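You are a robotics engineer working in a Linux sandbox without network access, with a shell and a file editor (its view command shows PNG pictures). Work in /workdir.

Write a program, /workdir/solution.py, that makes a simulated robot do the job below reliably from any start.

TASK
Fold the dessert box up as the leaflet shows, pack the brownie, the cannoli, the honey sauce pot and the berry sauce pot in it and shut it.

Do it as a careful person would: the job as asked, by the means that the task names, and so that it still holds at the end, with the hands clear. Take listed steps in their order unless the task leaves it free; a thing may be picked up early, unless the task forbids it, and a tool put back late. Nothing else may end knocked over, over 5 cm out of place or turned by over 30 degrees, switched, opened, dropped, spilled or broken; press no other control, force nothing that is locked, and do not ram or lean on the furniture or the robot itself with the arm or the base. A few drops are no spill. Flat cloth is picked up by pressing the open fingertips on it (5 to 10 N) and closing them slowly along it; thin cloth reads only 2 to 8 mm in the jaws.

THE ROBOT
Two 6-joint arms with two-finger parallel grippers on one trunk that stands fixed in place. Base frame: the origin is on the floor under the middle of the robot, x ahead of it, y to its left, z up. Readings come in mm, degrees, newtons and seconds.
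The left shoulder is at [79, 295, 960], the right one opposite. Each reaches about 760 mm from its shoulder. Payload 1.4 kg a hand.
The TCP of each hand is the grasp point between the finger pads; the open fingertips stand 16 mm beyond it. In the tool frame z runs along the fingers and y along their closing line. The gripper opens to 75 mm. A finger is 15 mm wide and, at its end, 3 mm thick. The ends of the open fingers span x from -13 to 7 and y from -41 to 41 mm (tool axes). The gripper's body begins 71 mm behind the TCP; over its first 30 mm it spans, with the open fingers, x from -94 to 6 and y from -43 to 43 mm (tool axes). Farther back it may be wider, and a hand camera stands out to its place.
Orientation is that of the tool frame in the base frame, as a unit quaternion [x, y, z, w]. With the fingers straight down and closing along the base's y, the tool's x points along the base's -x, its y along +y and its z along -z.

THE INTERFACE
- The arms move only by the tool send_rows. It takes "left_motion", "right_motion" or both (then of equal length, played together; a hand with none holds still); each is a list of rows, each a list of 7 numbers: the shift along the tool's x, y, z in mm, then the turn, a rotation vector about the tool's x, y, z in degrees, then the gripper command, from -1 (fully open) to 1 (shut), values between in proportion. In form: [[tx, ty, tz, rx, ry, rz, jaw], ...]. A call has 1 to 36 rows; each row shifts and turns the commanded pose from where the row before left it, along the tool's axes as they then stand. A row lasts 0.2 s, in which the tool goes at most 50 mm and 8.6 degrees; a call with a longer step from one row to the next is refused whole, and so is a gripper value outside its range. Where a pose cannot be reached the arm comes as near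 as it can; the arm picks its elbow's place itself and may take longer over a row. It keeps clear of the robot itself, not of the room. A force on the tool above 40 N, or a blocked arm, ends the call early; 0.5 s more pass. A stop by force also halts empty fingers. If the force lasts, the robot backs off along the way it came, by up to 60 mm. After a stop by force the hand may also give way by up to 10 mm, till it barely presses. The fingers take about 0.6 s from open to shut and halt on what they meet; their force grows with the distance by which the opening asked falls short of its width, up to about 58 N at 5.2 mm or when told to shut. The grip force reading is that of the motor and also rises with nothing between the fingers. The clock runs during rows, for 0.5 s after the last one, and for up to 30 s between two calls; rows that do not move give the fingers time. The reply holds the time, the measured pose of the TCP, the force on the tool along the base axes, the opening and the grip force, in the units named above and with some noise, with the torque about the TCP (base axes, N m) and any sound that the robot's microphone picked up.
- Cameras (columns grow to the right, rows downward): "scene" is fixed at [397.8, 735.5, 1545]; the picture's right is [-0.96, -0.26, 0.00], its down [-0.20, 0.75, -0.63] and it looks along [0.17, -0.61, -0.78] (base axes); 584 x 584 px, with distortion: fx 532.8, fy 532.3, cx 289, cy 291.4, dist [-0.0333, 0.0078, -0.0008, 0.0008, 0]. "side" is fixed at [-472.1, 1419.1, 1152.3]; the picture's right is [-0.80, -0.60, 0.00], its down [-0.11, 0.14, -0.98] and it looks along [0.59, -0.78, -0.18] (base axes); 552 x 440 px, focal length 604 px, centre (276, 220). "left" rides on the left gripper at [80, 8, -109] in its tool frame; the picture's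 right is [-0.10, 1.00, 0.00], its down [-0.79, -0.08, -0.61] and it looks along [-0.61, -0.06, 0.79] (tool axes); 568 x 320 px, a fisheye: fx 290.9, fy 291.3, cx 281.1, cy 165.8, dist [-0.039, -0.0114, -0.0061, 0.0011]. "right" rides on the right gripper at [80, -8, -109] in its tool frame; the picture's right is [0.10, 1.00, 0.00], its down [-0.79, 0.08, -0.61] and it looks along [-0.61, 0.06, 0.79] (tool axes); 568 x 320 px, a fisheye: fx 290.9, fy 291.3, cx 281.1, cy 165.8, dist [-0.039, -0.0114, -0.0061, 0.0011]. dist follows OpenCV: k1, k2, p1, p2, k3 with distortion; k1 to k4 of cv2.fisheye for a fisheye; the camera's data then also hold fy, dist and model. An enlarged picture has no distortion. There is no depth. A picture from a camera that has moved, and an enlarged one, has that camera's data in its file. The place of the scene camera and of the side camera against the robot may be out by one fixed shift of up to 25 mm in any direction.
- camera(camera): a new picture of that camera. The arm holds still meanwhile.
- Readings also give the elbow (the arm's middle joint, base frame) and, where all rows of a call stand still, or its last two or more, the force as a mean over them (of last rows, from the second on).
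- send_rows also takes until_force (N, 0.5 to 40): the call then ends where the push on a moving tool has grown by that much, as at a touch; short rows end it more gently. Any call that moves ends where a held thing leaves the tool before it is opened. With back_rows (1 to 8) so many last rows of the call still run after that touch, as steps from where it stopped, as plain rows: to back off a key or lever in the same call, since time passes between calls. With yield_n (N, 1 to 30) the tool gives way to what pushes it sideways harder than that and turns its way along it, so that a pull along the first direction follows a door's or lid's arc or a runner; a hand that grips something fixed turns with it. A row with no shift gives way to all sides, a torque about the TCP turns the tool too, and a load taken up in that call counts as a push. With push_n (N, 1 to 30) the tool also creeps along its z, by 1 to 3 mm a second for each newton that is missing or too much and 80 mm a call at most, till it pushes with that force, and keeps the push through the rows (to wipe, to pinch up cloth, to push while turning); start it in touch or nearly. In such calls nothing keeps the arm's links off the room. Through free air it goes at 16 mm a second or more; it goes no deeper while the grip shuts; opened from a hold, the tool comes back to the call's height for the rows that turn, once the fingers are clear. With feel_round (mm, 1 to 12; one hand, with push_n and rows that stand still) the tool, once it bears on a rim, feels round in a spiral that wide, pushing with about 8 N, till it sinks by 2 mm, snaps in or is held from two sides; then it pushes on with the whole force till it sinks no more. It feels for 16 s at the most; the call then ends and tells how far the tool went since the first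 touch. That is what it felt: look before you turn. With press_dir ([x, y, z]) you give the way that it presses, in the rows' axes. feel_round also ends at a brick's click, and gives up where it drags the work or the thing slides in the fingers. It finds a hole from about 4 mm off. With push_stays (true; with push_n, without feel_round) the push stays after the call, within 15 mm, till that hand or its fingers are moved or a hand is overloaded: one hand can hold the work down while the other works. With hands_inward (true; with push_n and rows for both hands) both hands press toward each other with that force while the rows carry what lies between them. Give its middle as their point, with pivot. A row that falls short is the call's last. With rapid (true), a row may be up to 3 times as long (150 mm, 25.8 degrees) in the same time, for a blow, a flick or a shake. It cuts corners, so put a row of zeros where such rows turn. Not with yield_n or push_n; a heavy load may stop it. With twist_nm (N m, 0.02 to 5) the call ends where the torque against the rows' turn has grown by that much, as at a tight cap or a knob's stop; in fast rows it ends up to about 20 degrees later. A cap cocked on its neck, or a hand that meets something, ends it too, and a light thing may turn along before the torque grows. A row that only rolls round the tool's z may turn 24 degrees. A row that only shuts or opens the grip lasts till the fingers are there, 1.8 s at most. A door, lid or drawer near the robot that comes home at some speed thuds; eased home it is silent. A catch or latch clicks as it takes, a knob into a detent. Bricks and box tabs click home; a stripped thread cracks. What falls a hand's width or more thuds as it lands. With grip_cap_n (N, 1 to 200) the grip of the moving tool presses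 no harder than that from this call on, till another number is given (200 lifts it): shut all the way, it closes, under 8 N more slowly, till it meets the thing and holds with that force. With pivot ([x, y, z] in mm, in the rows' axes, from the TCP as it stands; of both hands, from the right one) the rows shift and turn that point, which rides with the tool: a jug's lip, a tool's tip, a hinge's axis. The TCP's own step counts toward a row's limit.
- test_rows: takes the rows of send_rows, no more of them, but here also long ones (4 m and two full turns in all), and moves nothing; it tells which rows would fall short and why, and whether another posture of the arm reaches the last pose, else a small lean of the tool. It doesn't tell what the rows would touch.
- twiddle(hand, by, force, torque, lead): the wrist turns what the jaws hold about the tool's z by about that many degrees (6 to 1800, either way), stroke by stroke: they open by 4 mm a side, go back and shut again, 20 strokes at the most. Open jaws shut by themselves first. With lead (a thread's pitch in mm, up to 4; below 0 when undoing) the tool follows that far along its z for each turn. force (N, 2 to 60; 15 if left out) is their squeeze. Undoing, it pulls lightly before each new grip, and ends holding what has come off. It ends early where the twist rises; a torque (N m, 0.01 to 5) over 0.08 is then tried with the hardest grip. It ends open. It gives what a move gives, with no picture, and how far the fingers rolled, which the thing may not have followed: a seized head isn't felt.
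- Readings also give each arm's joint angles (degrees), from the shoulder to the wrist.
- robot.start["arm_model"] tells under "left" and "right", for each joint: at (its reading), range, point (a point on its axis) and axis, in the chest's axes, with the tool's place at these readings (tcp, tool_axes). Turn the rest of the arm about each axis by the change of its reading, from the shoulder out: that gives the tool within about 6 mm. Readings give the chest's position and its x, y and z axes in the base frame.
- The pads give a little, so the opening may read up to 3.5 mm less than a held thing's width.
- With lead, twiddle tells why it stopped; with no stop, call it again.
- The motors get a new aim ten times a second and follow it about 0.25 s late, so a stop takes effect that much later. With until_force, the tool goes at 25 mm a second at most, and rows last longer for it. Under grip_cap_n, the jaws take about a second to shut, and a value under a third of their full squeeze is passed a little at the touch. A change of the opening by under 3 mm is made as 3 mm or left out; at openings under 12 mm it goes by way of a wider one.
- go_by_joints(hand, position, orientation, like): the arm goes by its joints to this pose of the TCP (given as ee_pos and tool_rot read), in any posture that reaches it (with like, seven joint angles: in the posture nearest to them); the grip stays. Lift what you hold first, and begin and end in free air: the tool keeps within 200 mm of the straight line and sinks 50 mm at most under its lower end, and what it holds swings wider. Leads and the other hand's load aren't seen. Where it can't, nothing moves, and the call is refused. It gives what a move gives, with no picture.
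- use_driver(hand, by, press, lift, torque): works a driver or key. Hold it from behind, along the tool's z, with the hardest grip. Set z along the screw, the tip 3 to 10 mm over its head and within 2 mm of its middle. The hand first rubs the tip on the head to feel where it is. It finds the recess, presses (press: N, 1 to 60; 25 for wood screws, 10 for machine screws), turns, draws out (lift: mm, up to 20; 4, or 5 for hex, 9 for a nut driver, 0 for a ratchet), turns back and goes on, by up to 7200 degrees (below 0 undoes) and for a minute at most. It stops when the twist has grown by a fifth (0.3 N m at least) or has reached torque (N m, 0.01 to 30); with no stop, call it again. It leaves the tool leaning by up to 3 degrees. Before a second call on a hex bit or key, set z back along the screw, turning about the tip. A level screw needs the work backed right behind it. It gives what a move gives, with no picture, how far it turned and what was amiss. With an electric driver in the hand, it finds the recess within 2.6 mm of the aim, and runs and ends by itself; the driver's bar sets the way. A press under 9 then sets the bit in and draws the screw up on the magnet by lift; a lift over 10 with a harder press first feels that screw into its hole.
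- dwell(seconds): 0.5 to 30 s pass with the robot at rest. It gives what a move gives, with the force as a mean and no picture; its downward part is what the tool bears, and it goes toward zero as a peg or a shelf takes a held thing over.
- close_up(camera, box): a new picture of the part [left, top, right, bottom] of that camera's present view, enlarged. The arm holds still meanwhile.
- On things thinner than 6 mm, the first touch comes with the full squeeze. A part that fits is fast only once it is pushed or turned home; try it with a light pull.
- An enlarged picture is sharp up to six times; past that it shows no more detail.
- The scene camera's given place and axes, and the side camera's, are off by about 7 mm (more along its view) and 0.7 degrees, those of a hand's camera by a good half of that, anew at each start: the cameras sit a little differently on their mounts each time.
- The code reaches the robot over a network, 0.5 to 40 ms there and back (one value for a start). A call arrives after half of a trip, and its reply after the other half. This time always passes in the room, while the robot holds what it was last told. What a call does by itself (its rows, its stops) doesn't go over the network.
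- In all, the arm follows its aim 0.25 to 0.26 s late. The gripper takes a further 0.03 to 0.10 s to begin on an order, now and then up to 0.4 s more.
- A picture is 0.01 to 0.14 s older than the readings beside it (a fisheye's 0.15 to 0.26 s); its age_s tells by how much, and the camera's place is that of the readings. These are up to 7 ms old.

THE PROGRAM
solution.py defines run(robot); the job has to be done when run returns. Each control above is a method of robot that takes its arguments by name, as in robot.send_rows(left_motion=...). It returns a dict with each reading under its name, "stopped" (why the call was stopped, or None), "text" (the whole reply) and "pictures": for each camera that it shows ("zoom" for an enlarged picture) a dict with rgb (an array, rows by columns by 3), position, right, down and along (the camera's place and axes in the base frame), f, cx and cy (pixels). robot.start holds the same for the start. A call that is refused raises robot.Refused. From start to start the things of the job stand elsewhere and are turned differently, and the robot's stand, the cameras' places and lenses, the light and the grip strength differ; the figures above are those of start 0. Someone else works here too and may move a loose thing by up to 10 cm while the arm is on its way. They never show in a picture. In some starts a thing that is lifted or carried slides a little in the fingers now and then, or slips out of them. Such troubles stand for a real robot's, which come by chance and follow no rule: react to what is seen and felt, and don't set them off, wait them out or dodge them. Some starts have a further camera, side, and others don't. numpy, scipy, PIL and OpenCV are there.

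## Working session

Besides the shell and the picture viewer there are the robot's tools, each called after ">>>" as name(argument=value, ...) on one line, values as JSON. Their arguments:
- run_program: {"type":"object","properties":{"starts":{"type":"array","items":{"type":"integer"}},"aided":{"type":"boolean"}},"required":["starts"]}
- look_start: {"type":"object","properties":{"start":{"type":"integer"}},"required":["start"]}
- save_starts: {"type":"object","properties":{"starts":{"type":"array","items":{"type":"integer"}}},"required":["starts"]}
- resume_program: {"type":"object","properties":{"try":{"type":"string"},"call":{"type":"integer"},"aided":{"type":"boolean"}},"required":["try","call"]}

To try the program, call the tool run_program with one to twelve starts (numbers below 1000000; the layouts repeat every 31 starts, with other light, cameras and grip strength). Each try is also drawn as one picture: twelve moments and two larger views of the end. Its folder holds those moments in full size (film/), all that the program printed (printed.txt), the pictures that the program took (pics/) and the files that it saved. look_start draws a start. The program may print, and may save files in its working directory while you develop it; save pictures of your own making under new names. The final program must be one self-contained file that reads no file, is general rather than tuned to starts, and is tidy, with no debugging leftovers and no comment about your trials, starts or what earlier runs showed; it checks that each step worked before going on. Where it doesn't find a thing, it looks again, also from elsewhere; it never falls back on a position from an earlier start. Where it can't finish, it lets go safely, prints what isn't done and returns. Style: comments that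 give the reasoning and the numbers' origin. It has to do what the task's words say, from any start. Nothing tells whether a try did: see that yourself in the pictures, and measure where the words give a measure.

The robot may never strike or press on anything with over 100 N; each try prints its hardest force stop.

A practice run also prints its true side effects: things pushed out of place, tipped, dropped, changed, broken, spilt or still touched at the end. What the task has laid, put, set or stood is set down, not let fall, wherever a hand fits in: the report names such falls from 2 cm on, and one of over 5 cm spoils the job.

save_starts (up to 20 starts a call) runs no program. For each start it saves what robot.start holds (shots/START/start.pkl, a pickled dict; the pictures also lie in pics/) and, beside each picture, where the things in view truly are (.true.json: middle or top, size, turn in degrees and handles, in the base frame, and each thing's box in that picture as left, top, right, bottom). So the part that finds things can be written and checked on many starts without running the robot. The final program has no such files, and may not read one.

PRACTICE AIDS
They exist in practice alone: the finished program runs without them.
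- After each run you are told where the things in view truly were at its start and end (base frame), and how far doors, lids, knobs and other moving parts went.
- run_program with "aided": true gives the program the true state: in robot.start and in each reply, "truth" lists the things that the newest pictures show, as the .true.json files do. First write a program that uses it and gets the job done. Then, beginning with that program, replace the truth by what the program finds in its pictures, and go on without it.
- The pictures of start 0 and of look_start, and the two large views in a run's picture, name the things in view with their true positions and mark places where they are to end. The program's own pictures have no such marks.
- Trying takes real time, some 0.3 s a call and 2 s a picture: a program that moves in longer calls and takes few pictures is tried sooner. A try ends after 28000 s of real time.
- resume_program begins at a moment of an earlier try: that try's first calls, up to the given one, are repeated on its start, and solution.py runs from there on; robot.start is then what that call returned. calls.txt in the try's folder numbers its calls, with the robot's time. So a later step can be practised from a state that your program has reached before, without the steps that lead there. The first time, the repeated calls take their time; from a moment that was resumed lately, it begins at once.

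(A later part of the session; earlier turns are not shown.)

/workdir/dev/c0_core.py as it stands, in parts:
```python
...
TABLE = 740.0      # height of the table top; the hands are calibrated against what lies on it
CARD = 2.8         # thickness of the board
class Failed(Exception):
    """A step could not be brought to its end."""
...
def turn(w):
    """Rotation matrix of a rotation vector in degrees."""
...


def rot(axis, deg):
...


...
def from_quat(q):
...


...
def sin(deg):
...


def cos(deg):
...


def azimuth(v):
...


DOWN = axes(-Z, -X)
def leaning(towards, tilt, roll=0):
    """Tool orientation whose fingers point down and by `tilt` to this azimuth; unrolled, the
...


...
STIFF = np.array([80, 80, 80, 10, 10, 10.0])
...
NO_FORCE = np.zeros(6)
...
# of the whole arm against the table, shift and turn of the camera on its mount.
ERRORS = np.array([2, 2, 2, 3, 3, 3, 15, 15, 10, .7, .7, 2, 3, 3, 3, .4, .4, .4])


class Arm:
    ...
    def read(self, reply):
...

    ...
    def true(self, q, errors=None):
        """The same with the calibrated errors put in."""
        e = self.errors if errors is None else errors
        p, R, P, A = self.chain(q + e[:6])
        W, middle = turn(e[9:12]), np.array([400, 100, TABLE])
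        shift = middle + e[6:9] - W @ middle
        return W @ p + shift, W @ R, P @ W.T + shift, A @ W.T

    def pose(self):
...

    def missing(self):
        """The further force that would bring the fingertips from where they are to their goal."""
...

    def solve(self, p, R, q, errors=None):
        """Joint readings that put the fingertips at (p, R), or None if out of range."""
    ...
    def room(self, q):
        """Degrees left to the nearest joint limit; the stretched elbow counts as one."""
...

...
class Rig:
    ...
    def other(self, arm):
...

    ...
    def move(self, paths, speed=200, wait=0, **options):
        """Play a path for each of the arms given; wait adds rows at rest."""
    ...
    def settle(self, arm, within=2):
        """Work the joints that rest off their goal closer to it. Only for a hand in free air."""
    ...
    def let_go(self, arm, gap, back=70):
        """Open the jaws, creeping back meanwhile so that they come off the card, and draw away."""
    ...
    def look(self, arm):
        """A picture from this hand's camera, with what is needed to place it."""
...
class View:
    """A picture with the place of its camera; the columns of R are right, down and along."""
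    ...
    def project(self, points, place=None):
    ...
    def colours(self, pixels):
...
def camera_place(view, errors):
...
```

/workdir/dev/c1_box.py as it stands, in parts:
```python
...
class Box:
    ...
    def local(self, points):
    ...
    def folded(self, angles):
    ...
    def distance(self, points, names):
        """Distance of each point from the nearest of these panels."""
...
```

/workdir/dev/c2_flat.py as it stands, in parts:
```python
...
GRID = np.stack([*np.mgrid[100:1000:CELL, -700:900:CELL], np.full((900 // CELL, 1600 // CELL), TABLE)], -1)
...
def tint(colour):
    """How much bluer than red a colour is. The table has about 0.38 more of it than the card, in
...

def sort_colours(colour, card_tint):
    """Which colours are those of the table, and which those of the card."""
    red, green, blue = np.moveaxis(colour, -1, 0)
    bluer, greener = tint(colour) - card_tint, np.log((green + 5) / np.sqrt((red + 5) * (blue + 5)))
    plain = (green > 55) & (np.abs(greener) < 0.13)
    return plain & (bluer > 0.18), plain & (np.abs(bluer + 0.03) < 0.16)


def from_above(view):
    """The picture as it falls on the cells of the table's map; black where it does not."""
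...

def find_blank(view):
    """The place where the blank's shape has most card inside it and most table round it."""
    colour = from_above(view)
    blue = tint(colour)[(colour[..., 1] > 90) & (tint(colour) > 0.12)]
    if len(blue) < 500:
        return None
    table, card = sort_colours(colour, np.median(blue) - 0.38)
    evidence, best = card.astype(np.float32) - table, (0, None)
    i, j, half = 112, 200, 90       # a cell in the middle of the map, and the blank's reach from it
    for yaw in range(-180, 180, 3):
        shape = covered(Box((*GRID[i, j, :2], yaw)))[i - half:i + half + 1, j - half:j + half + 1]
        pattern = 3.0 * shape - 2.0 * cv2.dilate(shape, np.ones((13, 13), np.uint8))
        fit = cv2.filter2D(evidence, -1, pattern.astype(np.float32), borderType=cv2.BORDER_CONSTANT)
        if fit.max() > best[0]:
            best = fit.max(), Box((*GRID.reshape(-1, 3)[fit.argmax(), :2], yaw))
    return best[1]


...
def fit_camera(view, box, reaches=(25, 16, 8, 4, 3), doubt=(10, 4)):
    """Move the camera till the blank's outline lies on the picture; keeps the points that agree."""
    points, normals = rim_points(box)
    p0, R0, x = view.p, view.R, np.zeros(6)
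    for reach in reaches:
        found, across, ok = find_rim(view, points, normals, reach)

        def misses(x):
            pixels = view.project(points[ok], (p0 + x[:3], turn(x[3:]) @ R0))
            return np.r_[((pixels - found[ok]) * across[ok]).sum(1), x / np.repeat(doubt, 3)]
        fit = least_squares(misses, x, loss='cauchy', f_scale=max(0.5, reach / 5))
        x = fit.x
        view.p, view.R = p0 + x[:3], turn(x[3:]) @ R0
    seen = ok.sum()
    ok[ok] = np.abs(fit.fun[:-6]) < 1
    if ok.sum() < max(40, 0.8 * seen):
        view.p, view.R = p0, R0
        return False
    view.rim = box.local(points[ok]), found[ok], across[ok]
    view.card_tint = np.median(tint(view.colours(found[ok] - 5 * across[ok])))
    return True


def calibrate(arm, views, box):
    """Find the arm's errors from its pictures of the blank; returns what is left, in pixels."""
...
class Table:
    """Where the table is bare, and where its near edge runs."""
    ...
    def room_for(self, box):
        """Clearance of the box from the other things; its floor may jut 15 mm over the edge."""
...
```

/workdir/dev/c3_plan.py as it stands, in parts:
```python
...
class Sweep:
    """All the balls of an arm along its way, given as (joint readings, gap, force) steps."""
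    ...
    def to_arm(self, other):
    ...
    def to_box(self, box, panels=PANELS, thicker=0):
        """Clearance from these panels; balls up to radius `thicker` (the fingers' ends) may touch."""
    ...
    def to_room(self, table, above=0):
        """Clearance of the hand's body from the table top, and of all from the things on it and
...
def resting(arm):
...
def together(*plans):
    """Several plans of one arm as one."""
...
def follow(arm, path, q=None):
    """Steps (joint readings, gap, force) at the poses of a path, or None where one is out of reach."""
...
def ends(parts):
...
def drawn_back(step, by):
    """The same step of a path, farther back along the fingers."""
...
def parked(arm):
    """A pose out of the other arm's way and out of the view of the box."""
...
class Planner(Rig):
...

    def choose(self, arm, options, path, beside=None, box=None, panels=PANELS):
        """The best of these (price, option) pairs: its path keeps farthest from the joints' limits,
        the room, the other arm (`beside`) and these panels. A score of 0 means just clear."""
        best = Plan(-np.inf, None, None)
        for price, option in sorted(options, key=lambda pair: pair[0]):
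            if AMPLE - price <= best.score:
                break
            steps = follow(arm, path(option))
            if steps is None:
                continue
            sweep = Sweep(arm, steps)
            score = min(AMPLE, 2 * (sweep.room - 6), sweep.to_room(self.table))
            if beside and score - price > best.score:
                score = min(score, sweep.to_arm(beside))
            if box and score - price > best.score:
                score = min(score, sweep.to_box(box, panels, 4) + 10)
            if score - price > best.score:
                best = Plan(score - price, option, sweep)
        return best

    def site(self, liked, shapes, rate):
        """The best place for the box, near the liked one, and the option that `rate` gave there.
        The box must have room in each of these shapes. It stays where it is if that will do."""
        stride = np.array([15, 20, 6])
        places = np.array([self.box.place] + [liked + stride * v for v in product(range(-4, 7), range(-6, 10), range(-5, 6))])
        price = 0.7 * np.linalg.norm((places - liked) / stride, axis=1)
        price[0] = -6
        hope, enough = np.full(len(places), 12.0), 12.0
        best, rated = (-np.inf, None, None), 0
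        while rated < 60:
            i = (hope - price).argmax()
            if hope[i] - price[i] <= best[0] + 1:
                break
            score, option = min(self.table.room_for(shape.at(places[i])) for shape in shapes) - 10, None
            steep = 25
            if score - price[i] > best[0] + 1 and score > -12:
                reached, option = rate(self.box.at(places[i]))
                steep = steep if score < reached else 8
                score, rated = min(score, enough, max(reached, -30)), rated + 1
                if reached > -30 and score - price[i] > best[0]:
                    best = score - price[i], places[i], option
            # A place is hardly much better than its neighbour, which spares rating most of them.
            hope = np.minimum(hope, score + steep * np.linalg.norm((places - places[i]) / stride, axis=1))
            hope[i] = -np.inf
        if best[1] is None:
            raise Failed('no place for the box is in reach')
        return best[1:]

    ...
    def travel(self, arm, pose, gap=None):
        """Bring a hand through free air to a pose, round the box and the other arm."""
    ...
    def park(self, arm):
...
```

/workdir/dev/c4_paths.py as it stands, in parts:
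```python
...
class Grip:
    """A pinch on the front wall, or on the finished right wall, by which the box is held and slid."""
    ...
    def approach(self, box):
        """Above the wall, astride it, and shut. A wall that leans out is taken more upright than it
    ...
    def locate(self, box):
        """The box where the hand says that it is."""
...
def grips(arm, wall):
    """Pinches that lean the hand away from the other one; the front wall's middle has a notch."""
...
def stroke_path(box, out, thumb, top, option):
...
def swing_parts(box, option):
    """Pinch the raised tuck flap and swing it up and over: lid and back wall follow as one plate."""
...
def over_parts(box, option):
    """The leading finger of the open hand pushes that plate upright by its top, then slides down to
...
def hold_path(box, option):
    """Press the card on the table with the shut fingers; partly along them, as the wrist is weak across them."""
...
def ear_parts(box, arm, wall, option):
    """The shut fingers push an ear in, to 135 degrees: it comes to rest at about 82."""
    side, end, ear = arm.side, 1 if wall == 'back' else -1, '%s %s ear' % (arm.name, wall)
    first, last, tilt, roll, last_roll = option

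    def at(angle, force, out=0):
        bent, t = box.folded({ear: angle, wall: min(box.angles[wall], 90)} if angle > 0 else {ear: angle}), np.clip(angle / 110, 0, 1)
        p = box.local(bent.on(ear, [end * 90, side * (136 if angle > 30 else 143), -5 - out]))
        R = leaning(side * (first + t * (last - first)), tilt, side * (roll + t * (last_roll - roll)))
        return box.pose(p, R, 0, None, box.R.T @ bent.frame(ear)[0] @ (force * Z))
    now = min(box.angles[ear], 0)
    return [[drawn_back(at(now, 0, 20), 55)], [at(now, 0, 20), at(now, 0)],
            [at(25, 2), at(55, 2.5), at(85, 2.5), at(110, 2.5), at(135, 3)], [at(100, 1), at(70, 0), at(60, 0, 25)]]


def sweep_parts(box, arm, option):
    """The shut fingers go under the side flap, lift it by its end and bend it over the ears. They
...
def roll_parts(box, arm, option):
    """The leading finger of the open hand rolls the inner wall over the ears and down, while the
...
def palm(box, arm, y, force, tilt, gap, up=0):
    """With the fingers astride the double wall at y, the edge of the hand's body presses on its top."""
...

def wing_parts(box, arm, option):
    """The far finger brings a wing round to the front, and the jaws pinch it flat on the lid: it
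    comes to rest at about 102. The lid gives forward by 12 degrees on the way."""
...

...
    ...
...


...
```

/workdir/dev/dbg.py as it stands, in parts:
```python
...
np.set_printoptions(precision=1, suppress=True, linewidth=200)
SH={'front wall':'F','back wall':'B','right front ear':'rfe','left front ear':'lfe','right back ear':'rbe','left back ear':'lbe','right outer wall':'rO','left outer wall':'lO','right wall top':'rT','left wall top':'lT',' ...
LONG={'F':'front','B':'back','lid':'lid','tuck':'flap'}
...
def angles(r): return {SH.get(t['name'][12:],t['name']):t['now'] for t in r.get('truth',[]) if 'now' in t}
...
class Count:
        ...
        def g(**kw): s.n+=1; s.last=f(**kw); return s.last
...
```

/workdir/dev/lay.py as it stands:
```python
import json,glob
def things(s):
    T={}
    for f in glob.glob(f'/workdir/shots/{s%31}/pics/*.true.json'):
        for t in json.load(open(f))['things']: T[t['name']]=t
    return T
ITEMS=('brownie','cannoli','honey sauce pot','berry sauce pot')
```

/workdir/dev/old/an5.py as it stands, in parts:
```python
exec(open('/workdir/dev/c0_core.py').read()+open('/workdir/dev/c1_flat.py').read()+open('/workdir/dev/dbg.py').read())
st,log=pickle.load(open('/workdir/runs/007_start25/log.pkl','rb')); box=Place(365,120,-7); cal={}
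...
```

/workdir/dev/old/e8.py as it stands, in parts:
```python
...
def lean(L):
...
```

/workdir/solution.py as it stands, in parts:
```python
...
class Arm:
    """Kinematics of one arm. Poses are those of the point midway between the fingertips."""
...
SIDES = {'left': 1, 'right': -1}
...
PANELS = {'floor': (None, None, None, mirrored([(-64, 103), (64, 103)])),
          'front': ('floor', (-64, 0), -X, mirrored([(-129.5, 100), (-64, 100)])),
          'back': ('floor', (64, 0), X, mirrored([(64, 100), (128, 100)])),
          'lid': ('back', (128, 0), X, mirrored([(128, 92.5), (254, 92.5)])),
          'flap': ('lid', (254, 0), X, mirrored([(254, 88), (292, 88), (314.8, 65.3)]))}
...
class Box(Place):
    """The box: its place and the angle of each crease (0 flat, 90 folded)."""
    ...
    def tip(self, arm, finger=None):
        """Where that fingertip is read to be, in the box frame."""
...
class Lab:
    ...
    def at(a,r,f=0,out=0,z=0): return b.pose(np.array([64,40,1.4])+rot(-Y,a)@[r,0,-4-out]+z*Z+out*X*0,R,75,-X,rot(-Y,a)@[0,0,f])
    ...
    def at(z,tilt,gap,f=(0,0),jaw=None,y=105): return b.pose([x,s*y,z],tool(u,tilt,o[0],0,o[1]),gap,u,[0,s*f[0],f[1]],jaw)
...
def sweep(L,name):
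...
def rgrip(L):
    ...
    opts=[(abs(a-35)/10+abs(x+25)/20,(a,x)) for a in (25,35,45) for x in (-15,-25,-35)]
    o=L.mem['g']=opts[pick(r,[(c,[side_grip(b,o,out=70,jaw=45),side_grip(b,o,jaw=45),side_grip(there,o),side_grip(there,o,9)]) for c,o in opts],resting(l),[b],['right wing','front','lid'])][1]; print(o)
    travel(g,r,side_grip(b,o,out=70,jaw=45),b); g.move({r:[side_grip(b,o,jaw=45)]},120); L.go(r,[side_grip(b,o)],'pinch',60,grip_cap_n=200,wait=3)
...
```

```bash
    side, name, (tilt, aside) = arm.side, arm.name + ' wing', option

    def at(wing, lid, gap, force=0.0, off=0, depth=42, height=58, turned=0.0, back=91, jaw=None):
        bent = box.folded({name: wing, 'lid': lid, 'back': back})
        p = box.local(bent.on(name, [128 + height, side * (92 + depth), -off]))
        R = rot(Z, -side * turned * aside) @ rot(X, -side * tilt) @ astride(-X, 0, -side)
        return box.pose(p, R, gap, -X, force * (box.R.T @ bent.frame(name)[0] @ Z), jaw)
    now = min(box.angles[name], 0)
    behind = at(now, box.angles['lid'], 50, off=32, turned=1, back=box.angles['back'] - 3)
    return [[drawn_back(behind, 60)], [behind], [at(now, 0, 50, 1, 8, turned=1), at(20, 11, 50, 2.2, 6, turned=1)],
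            [at(45, 13, 50, 3.5, 4, turned=1)], [at(70, 8, 54, 4.5, 3, turned=0.5), at(95, 0, 54, 5, 2)],
            [at(115, -2, 44, 5, 1, 38, 55), at(135, -2, 32, 3, 0, 33, 52)],
            [at(155, 0, 20, 1, 0, 27, 48), at(178, 0, 6, 0, 0, 24, 46, jaw=0)],
            [at(150, 0, 45, 0, 0, 27, 46), at(120, 0, 65, 0, 0, 30, 46), at(100, 0, 70, 0, 8, 34, 46),
             at(95, 0, 70, 0, 55, 34, 46)]]


def on_flap(box, lid, flap, depth, off):
    """A point before the tuck flap's outer face, `depth` from its crease, in the box frame."""
    return box.local(box.folded({'lid': lid, 'flap': flap, 'back': 90}).on('flap', [254 + depth, 0, -off]))


def lower_parts(box, towards):
    """A fingertip at the root of the tuck flap brings the lid down to 68 degrees; it rests at 38.
    It pushes mostly towards the lid's hinge, which keeps it from sliding and the box in place."""
    def at(lid, flap, off=0, inward=0.0, onward=0.0):
        return box.pose(on_flap(box, lid, flap, 15, 4 + off), leaning(towards, 40), 0, None,
                        rot(-Y, lid + 8) @ [-onward, 0, -inward])
    lid, flap = box.angles['lid'], box.angles['flap']
    way = [(14, 74, 0, 4, 1.5), (26, 74, 0, 4, 2), (38, 74, 0, 4, 2), (50, 72, 0, 3.5, 2), (60, 72, 0, 3, 2), (68, 72, 0, 3, 2)]
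    return [[at(lid, flap, 40)], [at(lid, flap, 14)],
            [at(lid, flap), at(lid + 3, 70, 0, 3, 0.5)] + [at(*v) for v in way if v[0] > lid + 3],
            [at(60, 68, 0, 2, 1), at(48, 68, 0, 1, 0.5), at(42, 68, 8), at(35, 68, 30)]]


def back_stop(box, option, off=0, force=0.0, up=0):
    """The shut fingers stand behind the back wall, touching it at its middle."""
    R, balls = leaning(*option), hand_balls(0, -1)
    centres = np.array([65.4, 0, 42]) + balls[:, :3] @ R.T
    behind_wall = (centres[:, 2] - balls[:, 3] / 2 < 66) & (centres[:, 1] > -104)
    depth = np.where(behind_wall, 65.4 + balls[:, 3] - centres[:, 0], -99)
    first = depth.argmax()
    return box.pose([65.4 + depth[first] + off, -centres[first, 1] - 5, 42 + up], R, 0, None, -force * X)


def shut_parts(box, option):
    """The near pad folds the tuck flap under to 115 degrees, leads it in behind the front wall,
    and the far fingertip presses the lid home."""
    def hand(tilt):
        return rot(-Y, tilt) @ rot(X, option[1]) @ astride(-X, 0, option[0])

    def at(lid, flap, inward=0.0, onward=0.0, off=0, tilt=30):
        return box.pose(on_flap(box, lid, flap, 40, off), hand(tilt), 55, -X, rot(-Y, lid + 17) @ [-onward, 0, -inward])

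    def top(lid, force, up=0, tilt=12):
        return box.pose(np.array([64, 0, 65.4 + up]) + rot(-Y, lid) @ [3, 0, 75], hand(tilt), 75, X, -force * Z)
    lid, flap = box.angles['lid'], box.angles['flap']
    return [[at(lid, flap, off=55)], [at(lid, flap, off=16)], [at(lid, flap), at(lid, 80, 2.5)], [at(lid + 2, 98, 5)],
            [at(lid + 4, 115, 8)], [at(lid + 6, 115, 8, 0.5)], [at(56, 115, 8, 1)], [at(63, 115, 8, 1.5)],
            [at(69, 112, 7.5, 2, tilt=27)], [top(70, 3, tilt=17), top(72, 3)], [top(82, 6), top(90, 14)],
            [top(90, 0), top(90, 0, 60)]]


# ---------------------------------------------------------------- the things to pack

# Length, width and height, and the place in the box. The two rows leave 10 mm and more between
# the things, and between the fingers and the walls, and keep clear of where wings and flap come down.
Ware = namedtuple('Ware', 'length width height slot')
WARES = {'brownie': Ware(50, 46, 20, (-28, -36)), 'cannoli': Ware(86, 27, 22, (32, -33)),
         'honey sauce pot': Ware(44, 44, 21, (28, 42)), 'berry sauce pot': Ware(44, 44, 21, (-28, 38))}


def clasp(foot, heading, tilt, lean, gap):
    """The fingers on both sides of a thing, their tips 5 to 8 mm above what it stands on. They
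    are tilted towards `heading`, across which they close, and lean to the left of it."""
    R = rot(Z, heading) @ rot(X, lean) @ leaning(0, tilt)
    return foot + (11.5 if lean else 13) * Z + 6.5 * R[:, 2], R, gap, NO_FORCE


def pack_path(box, name, tilt, gap):
    """Into the box. The hand's body is 100 mm deep and has to pass under the tuck flap and stay off
    the lid, so it comes in over the front wall, tilted. The cannoli is rolled for that."""
    x, y = WARES[name].slot
    if name == 'cannoli':
        way = [(-12, 74, tilt, -22), (18, 34, tilt, -22), (x, 9, tilt, -22), (x, 0, tilt, -22)]
    elif x > 0:
        way = [(-15, 74, 40, 0), (18, 34, 40, 0), (x, 9, 40, 0), (x, 0, 40, 0)]
    else:
        way = [(-30, 74, 38, 0), (x, 40, 28, 0), (x, 9, 19, 0), (x, 0, 18, 0)]
    return [clasp(box([x, y, CARD + z]), box.place[2] + (90 if lean else 0), tilt, lean, gap) for x, z, tilt, lean in way]
E
python3 - <<'E'
src=''.join(open('/workdir/dev/%s.py'%f).read() for f in ('c0_core','c1_box','c2_flat','c3_plan','c4_paths'))
exec(src)
import pickle
exec(open('/workdir/dev/lay.py').read())
np.set_printoptions(precision=1,suppress=True,linewidth=200)
st=pickle.load(open('/workdir/shots/21/start.pkl','rb')); RA=Arm('right',st)
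A={'front':90,'back':90,'lid':0,'flap':66}
for n in SIDES: A.update({n+' front ear':90,n+' back ear':90,n+' outer':90,n+' top':90,n+' inner':90})
b=Box((430,90,25)).folded(A)
for name,w in WARES.items():
  for tilt in ((0,15,25) if name=='cannoli' else (0,)):
    P=pack_path(b,name,tilt,w.width+10); s=follow(RA,P); o=[]
    for i in range(len(s)-1):
        for t in (0,.5):
            q=s[i][0]*(1-t)+t*s[i+1][0]; sw=Sweep(RA,[(q,s[i][1],NO_FORCE)]); d={k:sw.to_box(b,[k]) for k in list(PANELS)[1:]}; k=min(d,key=d.get); o.append('%s %.0f'%(k,d[k]))
    sw=Sweep(RA,s[-1:]); d={k:sw.to_box(b,[k]) for k in list(PANELS)[1:]}; k=min(d,key=d.get)
    print(name,tilt,o,k,round(d[k]),'room',round(Sweep(RA,s).room))
import time
for s in range(31):
    st=pickle.load(open(f'/workdir/shots/{s}/start.pkl','rb')); v=View(st['pictures']['scene']); t0=time.time(); b=find_blank(v); t=things(s)['dessert box']
    tr=np.array([*t['centre'][:2],t['yaw']+90]); ok=fit_camera(v,b,(10,5,3))
    tb=Box(tr); vs=[View(st['pictures'][c]) for c in ('scene','left','right')]; vs=[v for v in vs if fit_camera(v,tb)]
    T=Table(sum(sort_colours(from_above(v),v.card_tint)[0] for v in vs)>0,tb)
    print(s,(b.place-tr).round(),int(ok),len(vs),'edge',T.edge,int(T.edge-tr[0]),end=' | ' if s%2==0 else '\n')
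print(time.time()-t0)
E
```

```text
brownie 0 ['flap 7', 'flap -0', 'flap 11', 'flap 4', 'flap -14', 'flap -15'] flap -15 room 51
cannoli 0 ['flap 28', 'flap 15', 'flap -7', 'flap -15', 'flap -13', 'flap -9'] flap -5 room 43
cannoli 15 ['flap 21', 'flap 22', 'flap -2', 'flap -13', 'flap -17', 'flap -15'] flap -11 room 46
cannoli 25 ['flap 20', 'flap 19', 'flap -4', 'flap -15', 'flap -17', 'flap -14'] flap -10 room 43
honey sauce pot 0 ['flap -3', 'flap -7', 'flap 5', 'flap 5', 'flap 1', 'left top 0'] left inner 0 room 53
berry sauce pot 0 ['flap 7', 'flap -0', 'flap 11', 'flap 5', 'flap -13', 'flap -14'] flap -14 room 36
0 [ 13. -14.   0.] 1 3 edge 340.0 -143 | 1 [51. 67. -1.] 1 3 edge 192.0 -165
2 [  0. -30.   0.] 1 3 edge 240.0 -136 | 3 [-2.  6.  0.] 1 3 edge 196.0 -134
4 [ 7. -6. -2.] 1 3 edge 240.0 -113 | 5 [ 529.   41. -115.] 0 3 edge 240.0 -167
6 [-8. -1.  2.] 1 3 edge 240.0 -140 | 7 [  8. -14.  -1.] 1 3 edge 288.0 -132
8 [29. -5.  1.] 1 3 edge 192.0 -151 | 9 [18. -7. -2.] 1 3 edge 192.0 -146
10 [-17.  -9.  -1.] 1 3 edge 192.0 -137 | 11 [  9. -10.  -2.] 1 3 edge 292.0 -151
12 [ 7. -5.  0.] 1 3 edge 288.0 -165 | 13 [ 13. -10.  -1.] 1 3 edge 292.0 -103
14 [ 28. -10.   0.] 1 3 edge 340.0 -132 | 15 [-10.  13.  -1.] 1 3 edge 188.0 -186
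16 [26.  2.  0.] 1 3 edge 288.0 -162 | 17 [  5. -19.   1.] 1 3 edge 340.0 -139
18 [-18.  -7.  -1.] 1 3 edge 240.0 -186 | 19 [ 6. 11. -2.] 1 3 edge 240.0 -174
20 [21. -5.  1.] 1 3 edge 292.0 -147 | 21 [ 10. -32.   0.] 1 3 edge 240.0 -146
22 [ 12. -22.   0.] 1 3 edge 340.0 -116 | 23 [ 21. -30.  -1.] 1 3 edge 240.0 -143
24 [ 12. -40.   1.] 1 3 edge 192.0 -124 | 25 [23. -8.  1.] 1 3 edge 240.0 -125
26 [-8. -8. -2.] 1 3 edge 292.0 -140 | 27 [ 0. -1. -1.] 1 3 edge 240.0 -180
28 [ 13. -23.   0.] 1 3 edge 292.0 -135 | 29 [-1.  0.  1.] 1 3 edge 292.0 -129
30 [ 32. -28.  -1.] 1 3 edge 240.0 -144 | 0.986992597579956
```

```bash
cd /workdir; cat > dev/env.py <<'E'
import sys,pickle,json,glob,time
for _f in sorted(glob.glob('/workdir/dev/c[0-9]_*.py')): exec(compile(open(_f).read(),_f,'exec'))
exec(open('/workdir/dev/lay.py').read())
np.set_printoptions(precision=1,suppress=True,linewidth=200)
def start(s):
    st=pickle.load(open(f'/workdir/shots/{s%31}/start.pkl','rb')); st['truth']=list(things(s).values()); return st
_st=start(21); LA,RA=Arm('left',_st),Arm('right',_st)
def made(**more):
    A={'front':90,'back':90,'lid':0,'flap':66}
    for n in SIDES: A.update({n+' front ear':90,n+' back ear':90,n+' outer':90,n+' top':90,n+' inner':90})
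    return Box((0,0,0)).folded({**A,**more})
E
python3 - <<'E'
exec(open('/workdir/dev/env.py').read())
for lid in (0,-12):
 for place in ((430,90,25),(430,90,0),(430,90,-20),(430,170,0)):
  b=made(lid=lid).at(place); print(lid,place)
  for name,w in WARES.items():
   for tilt in ((0,20) if name=='cannoli' else (0,)):
    P=pack_path(b,name,tilt,w.width+10); s=follow(RA,P); o=[]
    if not s: print('   ',name,'unreachable'); continue
    for i in range(len(s)):
        sw=Sweep(RA,s[i:i+1]); d=b.distance(sw.centres,['flap','lid'])-sw.radii; o.append('%3.0f(%d)'%(d.min(),d.argmin()))
    print('   ',name[:5],tilt,*o,'walls',round(Sweep(RA,s).to_box(b,[k for k in list(PANELS)[1:] if k not in('flap','lid')])),'room',round(Sweep(RA,s).room))
print(len(sw.radii)); print(np.c_[b.local(sw.centres[-14:]),sw.radii[-14:]])
E
```

```text
0 (430, 90, 25)
    brown 0   7(35)  11(35) -14(43) -15(43) walls 6 room 51
    canno 0  28(16)  -7(43) -13(43)  -5(43) walls 7 room 43
    canno 20  21(16)  -3(43) -18(43) -11(43) walls 7 room 44
    honey 0  -3(35)   5(35)   1(43)   4(13) walls 0 room 53
    berry 0   7(35)  11(35) -13(43) -14(43) walls 6 room 36
0 (430, 90, 0)
    brown 0   7(35)  11(35)  -6(43)  -6(43) walls 6 room 48
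    canno 0  28(16)   1(43)  -5(43)   2(43) walls 7 room 31
    canno 20  21(16)   6(43) -11(43)  -6(43) walls 7 room 63
    honey 0  -3(35)   5(35)   4(13)   4(13) walls 0 room 32
    berry 0   7(35)  11(35)  -3(43)  -4(43) walls 6 room 12
0 (430, 90, -20)
    brown 0   7(35)  11(35)   6(43)   5(43) walls 6 room 38
    canno 0  28(16)  11(43)   5(43)  11(10) walls 7 room 14
    canno 20  21(16)  15(43)  -1(43)   3(43) walls 7 room 60
    honey sauce pot unreachable
    berry sauce pot unreachable
0 (430, 170, 0)
    brown 0   7(35)  11(35)  -3(43)  -4(43) walls 6 room 4
    cannoli unreachable
    canno 20  21(16)   8(43)  -8(43)  -4(43) walls 7 room 35
    honey sauce pot unreachable
    berry sauce pot unreachable
-12 (430, 90, 25)
    brown 0  40(35)  34(35)  19(43)  18(43) walls 6 room 51
    canno 0  56(1)  24(2)  13(7)  13(7) walls 7 room 43
    canno 20  54(16)  23(2)  12(7)  12(7) walls 7 room 44
    honey 0  29(35)  25(35)  17(13)  15(13) walls 0 room 53
    berry 0  40(35)  34(35)  21(43)  20(43) walls 6 room 36
-12 (430, 90, 0)
    brown 0  40(35)  34(35)  28(43)  27(43) walls 6 room 48
    canno 0  56(0)  24(2)  13(7)  13(7) walls 7 room 31
    canno 20  54(16)  23(2)  12(7)  12(7) walls 7 room 63
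    honey 0  29(35)  25(35)  17(13)  15(13) walls 0 room 32
    berry 0  40(35)  34(35)  30(43)  29(13) walls 6 room 12
-12 (430, 90, -20)
    brown 0  40(35)  34(35)  33(13)  29(13) walls 6 room 38
    canno 0  56(0)  24(2)  13(7)  13(7) walls 7 room 14
    canno 20  54(16)  23(2)  12(7)  12(7) walls 7 room 60
    honey sauce pot unreachable
    berry sauce pot unreachable
-12 (430, 170, 0)
    brown 0  40(35)  34(35)  30(43)  29(13) walls 6 room 4
    cannoli unreachable
    canno 20  54(16)  23(2)  12(7)  12(7) walls 7 room 35
    honey sauce pot unreachable
    berry sauce pot unreachable
50
[[ -13.6  -30.5  127.1   31. ]
 [ -25.9  -42.4  157.6   31. ]
 [ -12.8  -90.8  135.9    7. ]
 [  -8.  -113.6  126.6    7. ]
 [  -2.8 -136.1  116.4    7. ]
 [   4.7 -162.5  103.3   21. ]
 [ -35.6  -51.7  181.4   33. ]
 [ -16.2  -27.5  198.7   33. ]
 [ -67.5  -72.5  246.    35. ]
 [ -48.8  -87.5  246.    35. ]
 [ -95.4 -126.5  266.4   32. ]
 [-132.7 -173.1  286.9   32. ]
 [-169.9 -219.7  307.3   32. ]
 [-207.2 -266.2  327.8   50. ]]
```

```bash
cd /workdir/dev; python3 - <<'E'
def edit(f,*pairs):
    s=open(f).read()
    for a,b in pairs:
        assert s.count(a)==1,a
        s=s.replace(a,b)
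    open(f,'w').write(s)
s=open('c4_paths.py').read(); i=s.index('# Length, width and height')
s=s[:i]+'''# Length, width and height, the squeeze (soft food dents from 7 N), and the place in the box. The
# two rows keep clear of where the wings and the tuck flap come down.
Ware = namedtuple('Ware', 'length width height squeeze slot')
WARES = {'brownie': Ware(50, 46, 20, 4, (30, 36)), 'cannoli': Ware(86, 27, 22, 4, (32, -36)),
         'honey sauce pot': Ware(44, 44, 21, 6, (-29, 35)), 'berry sauce pot': Ware(44, 44, 21, 6, (-29, -35))}


def clasp(foot, heading, tilt, lean, gap):
    """The fingers on both sides of a thing, their tips 5 to 8 mm above what it stands on. They
    are tilted towards `heading`, across which they close, and lean to the left of it."""
    R = rot(Z, heading) @ rot(X, lean) @ leaning(0, tilt)
    return foot + (11.5 if lean else 13) * Z + 6.5 * R[:, 2], R, gap, NO_FORCE


def pack_path(box, name, tilt, gap):
    """In over the front wall and down to the thing's place. The hand's body is 100 mm deep, so it
    is tilted to stay off the lid. The cannoli comes down midway between the brownie and the wall."""
    x, y = WARES[name].slot
    if name == 'cannoli':
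        way = [(0, y - 5, 74), (22, y - 5, 34), (x, y - 5, 9), (x, y, 0)]
        return [clasp(box(np.add(p, CARD * Z)), box.place[2] + 90, tilt, -20, gap) for p in way]
    way = ([(-5, 74, 36), (20, 34, 36), (x, 9, 36), (x, 0, 36)] if x > 0 else
           [(x + 4, 74, 26), (x + 2, 40, 21), (x, 9, 17), (x, 0, 17)])
    return [clasp(box([x, y, CARD + z]), box.place[2], tilt, 0, gap) for x, z, tilt in way]
'''
open('c4_paths.py','w').write(s)
edit('c4_paths.py',('''def wing_parts(''','''def lean_parts(box, option):
    """The shut fingers push the lid back to 32 degrees; it rests at about 18."""
    def at(lid, force=0.0, off=0):
        p = box.local(box.folded({'lid': lid, 'back': 90}).on('lid', [128 + 70, 66, CARD + 3 + off]))
        return box.pose(p, leaning(*option), 0, None, rot(-Y, lid) @ (force * X))
    return [[drawn_back(at(0, 0, 25), 50)], [at(0, 0, 15)], [at(0), at(-16, 3.5)], [at(-30, 4)], [at(-32, 4)],
            [at(-18, 1), at(-8, 0, 15), drawn_back(at(0, 0, 25), 50)]]


def wing_parts('''),
('''comes to rest at about 102. The lid gives forward by 12 degrees on the way."""''',
 '''comes to rest at about 102. The lid gives forward by 12 degrees on the way, and is held
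    forward in the pinch, which takes out its backward lean."""'''),
('''    now = min(box.angles[name], 0)
    behind = at(now, box.angles['lid'], 50, off=32, turned=1, back=box.angles['back'] - 3)
    return [[drawn_back(behind, 60)], [behind], [at(now, 0, 50, 1, 8, turned=1), at(20, 11, 50, 2.2, 6, turned=1)],
            [at(45, 13, 50, 3.5, 4, turned=1)], [at(70, 8, 54, 4.5, 3, turned=0.5), at(95, 0, 54, 5, 2)],
            [at(115, -2, 44, 5, 1, 38, 55), at(135, -2, 32, 3, 0, 33, 52)],
            [at(155, 0, 20, 1, 0, 27, 48), at(178, 0, 6, 0, 0, 24, 46, jaw=0)],
''','''    now, lid = min(box.angles[name], 0), box.angles['lid']
    rest, held = 0.75 * lid, np.clip(-lid, 0, 12)
    behind = at(now, lid, 50, off=32, turned=1, back=box.angles['back'] - 3)
    return [[drawn_back(behind, 60)], [behind], [at(now, lid, 50, 1, 8, turned=1), at(20, rest + 11, 50, 2.2, 6, turned=1)],
            [at(45, rest + 13, 50, 3.5, 4, turned=1)], [at(70, rest + 8, 54, 4.5, 3, turned=0.5), at(95, rest, 54, 5, 2)],
            [at(115, rest - 2, 44, 5, 1, 38, 55), at(135, rest - 2, 32, 3, 0, 33, 52)],
            [at(155, rest, 20, 1, 0, 27, 48), at(178, rest, 6, 0, 0, 24, 46, jaw=0)],
            [at(178, held, 6, 0.4 * held, 0, 24, 46, jaw=0)],
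'''),
('''    def at(wing, lid, gap, force=0.0''','''    def at(wing, lid, gap, force=0.0'''),
('''[at(178, held, 6, 0.4 * held, 0, 24, 46, jaw=0)]''','''[at(178, held, 6, -0.4 * held, 0, 24, 46, jaw=0)]'''))
edit('c3_plan.py',('''    def site(self, liked, shapes, rate):
        """The best place for the box, near the liked one, and the option that `rate` gave there.
        The box must have room in each of these shapes. It stays where it is if that will do."""''','''    def site(self, liked, rate):
        """The best place for the box near the liked one, and the option that `rate` gave there.
        The box stays where it is if that will do."""'''),
('price[0] = -6','price[0] = -8'),
('min(self.table.room_for(shape.at(places[i])) for shape in shapes) - 10, None','self.table.room_for(self.box.at(places[i])) - 10, None'),
('box=None, panels=PANELS):\n        """The best','box=None, panels=PANELS, things=True):\n        """The best'),
('sweep.to_room(self.table))\n            if beside','sweep.to_room(things and self.table))\n            if beside'))
edit('c2_flat.py',('''def sort_colours(colour, card_tint):
    """Which colours are those of the table, and which those of the card."""
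    red, green, blue = np.moveaxis(colour, -1, 0)
    bluer, greener = tint(colour) - card_tint, np.log((green + 5) / np.sqrt((red + 5) * (blue + 5)))
    plain = (green > 55) & (np.abs(greener) < 0.13)
    return plain & (bluer > 0.18), plain & (np.abs(bluer + 0.03) < 0.16)
''','''def sort_colours(colour, parting):
    """Which colours are those of the table, and which those of the card; `parting` is the tint between them."""
    red, green, blue = np.moveaxis(colour, -1, 0)
    bluer, greener = tint(colour) - parting, np.log((green + 5) / np.sqrt((red + 5) * (blue + 5)))
    plain = (green > 55) & (np.abs(greener) < 0.13)
    return plain & (bluer > 0), plain & (bluer < 0) & (bluer > -0.4)
'''),
('''def find_blank(view):
    """The place where the blank's shape has most card inside it and most table round it."""
    colour = from_above(view)
    blue = tint(colour)[(colour[..., 1] > 90) & (tint(colour) > 0.12)]
    if len(blue) < 500:
        return None
    table, card = sort_colours(colour, np.median(blue) - 0.38)
    evidence, best = card.astype(np.float32) - table, (0, None)
''','''def find_blank(views):
    """The place where the blank's shape has most card inside it and most table round it."""
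    cards, tables = np.zeros((2, *GRID.shape[:2]), np.float32)
    for colour in map(from_above, views):
        blue = tint(colour)[(colour[..., 1] > 90) & (tint(colour) > 0.12)]
        if len(blue) > 500:
            table, card = sort_colours(colour, np.median(blue) - 0.15)
            cards, tables = cards + (card & (colour[..., 1] > 130)), tables + table
    evidence, best = (cards - tables) / np.maximum(cards + tables, 1), (0, None)
'''),
('''    view.card_tint = np.median(tint(view.colours(found[ok] - 5 * across[ok])))
''','''    view.parting = np.median(tint(view.colours(found[ok] - 5 * across[ok])) + tint(view.colours(found[ok] + 5 * across[ok]))) / 2
'''))
E
cat > c5_see.py <<'E'


# ---------------------------------------------------------------- looking

class Looker(Planner):
    """Takes the pictures, and keeps the knowledge of the box up to date."""

    def __init__(self, robot):
        super().__init__(robot)
        self.fixed = {name: View(robot.start['pictures'][name]) for name in ('scene', 'side') if name in robot.start['pictures']}
        self.mounts = {}    # of each fixed camera: how its true place differs from the given one
        self.parting = {}   # of each camera: the tint between card and table

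    def enlarged(self, name, middle, half):
        """A picture from a fixed camera of what lies within `half` of a point."""
        whole = self.fixed[name]
        pixel, size = whole.project(middle), np.array(whole.rgb.shape[1::-1])
        half = half * whole.f[0] / np.linalg.norm(middle - whole.p) * size / size[0]
        corners = np.r_[np.clip(pixel - half, 0, size - 40), np.clip(pixel + half, 40, size)]
        view = View(self.robot.close_up(camera=name, box=corners.tolist())['pictures']['zoom'])
        if name in self.mounts:
            shift, W = self.mounts[name]
            view.p, view.R = view.p + shift, W @ view.R
        view.name = name
        return view

    def viewpoints(self, arm, count=6):
        """Postures, as unlike as can be, from which the hand's camera sees the blank."""
        rng, box = np.random.default_rng(0), self.box
        heading, options = azimuth(box.p - arm.points[0]), []
        for _ in range(300):
            R = rot(Z, heading) @ turn([rng.uniform(-30, 30), rng.uniform(-40, 15), 0]) @ rot(Z, rng.uniform(-85, 85)) @ DOWN
            sight = R @ arm.mount[1][:, 2]
            camera = box([rng.uniform(-40, 80), rng.uniform(-100, 100), 0]) - sight * rng.uniform(260, 330)
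            p = camera - R @ arm.mount[0]
            if p[2] > TABLE + 90 and camera[2] > TABLE + 130 and 230 < p[0] < box.p[0] + 120 and sight[2] < -0.55:
                q = arm.solve(p, R, arm.goal)
                if q is not None and arm.room(q) > 8 and Sweep(arm, [(q, 75, NO_FORCE)]).to_room(None, 45) > 20:
                    options.append(q)
        chosen = sorted(options, key=lambda q: np.abs(q - arm.goal).max())[:1]
        while len(chosen) < min(count, len(options)):
            chosen.append(max(options, key=lambda q: min(np.linalg.norm((q - c) * [1, 1, 1, 1, 1, 0.6]) for c in chosen)))
        return chosen

    def survey(self, arm):
        """Pictures of the blank from this hand, by which the arm is calibrated."""
        views, postures = [], self.viewpoints(arm)
        while postures:
            q = postures.pop(int(np.argmin([np.abs(q - arm.goal).max() for q in postures])))
            self.swing(arm, [q], wait=2)
            view = self.look(arm)
            if fit_camera(view, self.box, (40, 25, 16, 8, 4, 3) if len(views) < 2 else (12, 6, 3)):
                views.append(view)
                left_over = calibrate(arm, views, self.box)
        self.swing(arm, [arm.solve(*parked(arm), arm.goal)])
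        if len(views) < 4 or left_over > 1.2:
            raise Failed('the %s arm is not calibrated' % arm.name)
        return views

    def look_round(self):
        """Find the blank, calibrate arms and cameras against it, and map the table."""
        first = [self.look(arm) for arm in self.arms]
        self.move({arm: [parked(arm)] for arm in self.arms}, 240)
        scene = View(self.robot.camera(camera='scene')['pictures']['scene'])
        self.box = find_blank(first + [scene])
        if self.box is None:
            raise Failed('the blank is not in sight')
        views = {arm: self.survey(arm) for arm in self.arms[::-1]}
        # The first guess of the blank's place is some cm out, which both arms' errors have taken up.
        for _ in range(2):
            errors = np.mean([arm.errors for arm in self.arms], 0)
            xy = (self.box.p - MIDDLE - errors[6:9]) @ rot(Z, errors[11]) + MIDDLE
            self.box = Box((*xy[:2], self.box.place[2] - errors[11]))
            for arm in self.arms:
                calibrate(arm, views[arm], self.box)
        seen = [view for arm in self.arms for view in views[arm]]
        for view in seen:
            fitted = view.p, view.R
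            view.p, view.R = camera_place(view, view.arm.errors)
        self.parting = {arm.name: np.median([view.parting for view in views[arm]]) for arm in self.arms}
        self.mounts = {}
        for name in self.fixed:
            view = self.enlarged(name, self.box([90, 0, 0]), 330)
            p, R = view.p, view.R
            if fit_camera(view, self.box, (50, 30, 16, 8, 4, 3), (15, 0.7)):
                self.mounts[name], self.parting[name] = (view.p - p, view.R @ R.T), view.parting
        if 'scene' in self.mounts:
            shift, W = self.mounts['scene']
            scene.p, scene.R, scene.parting = scene.p + shift, W @ scene.R, self.parting['scene']
            seen.append(scene)
        self.table = Table(np.any([sort_colours(from_above(view), view.parting)[0] for view in seen], 0), self.box)

    def sense(self, creases=()):
        raise NotImplementedError

    def find(self, name, hand=False):
        raise NotImplementedError
E
sed -i '/fitted = view.p, view.R/d' c5_see.py
python3 - <<'E'
s=open('/workdir/dev/c0_core.py').read()
s=s.replace("""        W, middle = turn(e[9:12]), np.array([400, 100, TABLE])
        shift = middle + e[6:9] - W @ middle""","""        W = turn(e[9:12])
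        shift = MIDDLE + e[6:9] - W @ MIDDLE""").replace("""3, 3, 3, .4, .4, .4])
""","""3, 3, 3, .4, .4, .4])
MIDDLE = np.array([400, 100, TABLE])    # the point that this turn is about
""")
open('/workdir/dev/c0_core.py','w').write(s)
E
cat > c6_job.py <<'E'


# ---------------------------------------------------------------- the job

# Where the arms reach the box best (x, y, yaw), from scanning their joints' room over the table.
# The search for a place begins there.
FOR_BACK = 385, 146, 50
FOR_FLAP = {'right': (420, 175, -16), 'left': (410, 90, 10)}
FOR_ROLL = {'right': (410, 130, 5), 'left': (410, 90, 10)}
FOR_PACKING = 415, 70, 15
FOR_SHUTTING = 435, 110, -20
UPPER = ['lid', 'flap', 'left wing', 'right wing']


class Job(Looker):

    def __init__(self, robot):
        super().__init__(robot)
        self.locked, self.packed = set(), set()

    # ------------------------------------------------------------ trying, and trying again

    def until(self, done, attempt, creases, tries=4):
        """Make attempts till `done` holds; after each, look at the creases that it may have changed."""
        for _ in range(tries):
            if done():
                return
            try:
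                attempt()
            except Failed as why:
                print('trying again:', why)
                self.free_hands()
            self.sense(creases)
        if not done():
            raise Failed('it did not take in %d tries' % tries)

    def folds(self, crease, least):
        return lambda: self.box.angles[crease] >= least

    def expect(self, angles):
        self.box = self.box.folded(angles)

    def free_hands(self):
        """Draw back each hand that does not hold the box."""
        if self.grip and self.grip.arm.width < 1:
            self.grip = None
        for arm in self.arms:
            near = resting(arm).to_box(self.box) < 20 or arm.pose()[0][2] < TABLE + 60
            if near and not (self.grip and self.grip.arm is arm):
                arm.load = arm.load[:0]
                try:
                    self.let_go(arm, min(75, arm.width + 20) if arm.width > 1 else 0)
                except Failed as why:
                    print('drawing back:', why)

    def best(self, plan):
        if plan.score < -25:
            raise Failed('no posture keeps clear')
        return plan.option

    def beside(self, arm):
        return resting(self.other(arm))

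    # ------------------------------------------------------------ holding and sliding the box

    def take(self, grip):
        arm, (above, around, shut) = grip.arm, grip.approach(self.box)
        self.park(self.other(arm))
        self.travel(arm, above)
        self.move({arm: [around]}, 120)
        self.move({arm: [shut]}, 60, wait=3, grip_cap_n=200)
        if not (1 < arm.width < 7 if grip.wall == 'front' else 6 < arm.width < 15):
            raise Failed('the pinch on the %s wall is %.0f mm wide' % (grip.wall, arm.width))
        self.grip = grip
        self.move({arm: [grip.pose(self.box, min(90, self.box.angles['front'] + 24), 3), grip.pose(self.box, 90, 4)]}, 100)
        self.expect({'front': 90})

    def release(self):
        """Let go of the box. A front wall that will spring back is first eased part of the way."""
        grip, self.grip, loose = self.grip, None, not self.locked
        if grip:
            self.move({grip.arm: [grip.pose(self.box, 65, 3) if loose and grip.height > 10 else grip.pose(self.box)]}, 100)
            self.let_go(grip.arm, 50 if loose else 38)
            self.expect({'front': 46 if loose else 90})
            self.sense(['front'])

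    def carry(self, place):
        grip = self.grip
        if np.abs(place - self.box.place).max() > 1:
            self.park(self.other(grip.arm))
            self.move({grip.arm: [grip.pose(box, 90, 1) for box in self.route(place)]}, 100, wait=1, grip_cap_n=200)
            self.box = self.box.at(place).folded({'front': 90})

    def plan_fetch(self, options, place):
        """The best of these grips of one hand for sliding the box to a place."""
        way = self.route(place)[::2]

        def path(grip):
            return (grip.approach(self.box) if grip is not self.grip else []) + [grip.pose(box) for box in way]
        return self.choose(options[0][1].arm, options, path)

    def bring(self, place):
        """Slide the box to a place with whichever hand can, and let go."""
        if np.abs(place - self.box.place).max() > 1:
            if not self.grip or self.plan_fetch([(0, self.grip)], place).score < 0:
                self.release()
                plans = [self.plan_fetch(grips(arm, 'front'), place) for arm in self.arms]
                self.take(self.best(max(plans, key=lambda plan: plan.score)))
            self.carry(place)
        self.release()

    def arrange(self, liked, work, holder=None, wall='front', angle=90):
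        """Get the box to a place where `work(box, beside)` finds a good plan. There it is pressed
        on the table by the holder's pinch, or left to stand."""
        kept = self.grip if self.grip and (self.grip.arm, self.grip.wall) == (holder, wall) else None

        def rate(box):
            def held(grip):
                return [grip.pose(box, 90, 20)] + ([] if kept else [grip.approach(box)[1], grip.pose(box, lift=55)])
            if kept:
                hold = self.choose(holder, [(0, kept)], held)
                return min(hold.score, work(box, hold.sweep).score) if hold.score > -30 else hold.score, kept
            plan = work(box, None)
            if not holder or plan.score < -30:
                return plan.score, None
            hold = self.choose(holder, grips(holder, wall), held, plan.sweep, box, UPPER)
            return min(plan.score, hold.score), hold.option
        place, grip = self.site(np.array(liked), rate)
        if not holder:
            return self.bring(place)
        if not kept:
            self.release()
            if self.plan_fetch([(0, grip)], place).score < 0:
                self.bring(place)
            self.take(grip)
        if not kept or np.abs(place - self.box.place).max() > 1 or abs(self.box.angles['front'] - angle) > 5 or not holder.force.any():
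            self.carry(place)
            self.move({holder: [grip.pose(self.box, angle, 19)]}, 60, wait=1)
            self.sense()

    # ------------------------------------------------------------ front wall and back wall

    def plan_stroke(self, arm, box, out, thumbs, top):
        options = [(i + abs(along) / 5, (np.array(thumb), (side, along)))
                   for i, thumb in enumerate(thumbs) for side in (1, -1) for along in (0, -10, 10)]
        return self.choose(arm, options, lambda o: stroke_path(box, out, o[0], top, o[1]))

    def curl(self, arm, out, option, top, squeezes, closed):
        """Raise a panel that lies flat, stroke by stroke: squeeze its edge, roll the hand, open and
        roll back. The squeeze begins light, so that the card does not buckle or slide."""
        box, (thumb, posture) = self.box, option
        at = partial(stroke, box, out, posture)
        self.travel(arm, at(thumb + 45 * Z, -3, 75))
        aim = thumb.copy()
        for height in (14, 4):
            self.move({arm: [at(aim + height * Z, -3, 75)]}, 70)
            aim[:2] -= 0.8 * (box.tip(arm, -out) - thumb)[:2]
        self.move({arm: [at(aim, -3, 75, 4), at(aim, -3, 75, 21)]}, 40)
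        thumb = np.array([*box.tip(arm, -out)[:2], CARD])
        for count, squeeze in enumerate(squeezes):
            self.move({arm: [at(thumb, -3, arm.width - 5, 21, 0)]}, 60, wait=4, grip_cap_n=squeeze)
            if arm.width < closed and count == 0:
                raise Failed('the finger has missed the edge of the card')
            if arm.width > closed:
                self.move({arm: [at(thumb, top, arm.width, 21, 0)]}, 65, wait=2)
            if arm.width < closed or count + 1 == len(squeezes):
                return partial(at, thumb)
            self.move({arm: [at(thumb, top, arm.width, 21, 75), at(thumb, -3, min(75, arm.width + 12), 21, 75)]}, 85)

    def raise_front(self):
        """Curl the front wall up till the jaws pinch it; it stays at about 46 degrees."""
        thumbs = [(-60, y, CARD) for y in (55, 35, -40)]
        plans = {arm: self.plan_stroke(arm, self.box, -X, thumbs, 38) for arm in self.arms}
        arm = max(self.arms, key=lambda arm: plans[arm].score + 3 * arm.side)
        thumb, (side, along) = option = self.best(plans[arm])
        self.curl(arm, -X, option, 38, (10, 14, 20, 20, 20, 24, 24), 10)
        if not 1 < arm.width < 10:
            raise Failed('the front wall has not come up')
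        self.grip = Grip(arm, 'front', side, -along, thumb[1], 4)
        self.box = self.grip.locate(self.box).folded({'front': 90})
        self.move({arm: [self.grip.pose(self.box, 90, 6)]}, 60, wait=2, grip_cap_n=40)

    def plan_flap(self, box):
        return self.plan_stroke(self.left, box, X, [(248, 40, CARD), (248, 10, CARD)], 48)

    def plan_back(self, box):
        """Plans of the left hand for swinging and bending the back wall, and of the right for holding."""
        swing = self.choose(self.left, [(abs(a) / 10, (k, a)) for k in (1, -1) for a in (0, -10, 10, -20, 20)],
                            lambda o: sum(swing_parts(box, o), [])[1::2])
        over = self.choose(self.left, [(abs(a) / 10 + abs(t - 10) / 10, (k, a, t))
                                       for k in (1, -1) for a in (0, -10, 10, -20, 20) for t in (10, 0, 20)],
                           lambda o: ends(over_parts(box.folded({'back': 45}), o))[:-1])
        work = together(swing, over)
        if work.score < -30:
            return work, work
        towards = azimuth(box([20, -190, 0]) - self.right.points[0]) - box.place[2]
        options = [(1.5 * i + tilt / 20 + abs(aside) / 35, (point, towards + aside, tilt, roll))
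                   for i, point in enumerate([(20, -190), (20, -215), (45, -205)])
                   for tilt in (15, 28, 40) for aside in (0, -35, 35) for roll in (0, -45, 45, -90, 90)]
        return work, self.choose(self.right, options, partial(hold_path, box), work.sweep,
                                 box.folded({'back': 130, 'flap': 65}), UPPER + ['back', 'right back ear'])

    def arrange_for_back(self):
        def work(box, _):
            plans = [self.plan_flap(box)] if box.angles['flap'] < 50 else []
            if not plans or plans[0].score > -30:
                plans += self.plan_back(box)
            return min(plans, key=lambda plan: plan.score)
        self.arrange(FOR_BACK, work)

    def raise_flap(self):
        """The back wall has no free edge to take it by, so the tuck flap is creased now, as a handle."""
        self.arrange_for_back()
        arm = self.left
        at = self.curl(arm, X, self.best(self.plan_flap(self.box)), 48, (7, 9, 14, 14), 22)
        self.dwell(3)
        self.move({arm: [at(48, arm.width, 21, 60), at(20, 60, 12), at(10, 60)]}, 100)
        p, R = arm.true(arm.goal)[:2]
        self.move({arm: [(p + 85 * Z, R, 70)]}, 150)
        self.expect({'flap': 66})

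    def raise_back(self):
        """The right hand holds the blank down by its side flap; the left bends the back wall to 160."""
        self.arrange_for_back()
        left, right, box = *self.arms, self.box
        work, hold = self.plan_back(box)
        (swing, over), (above, press) = self.best(work), hold_path(box, self.best(hold))
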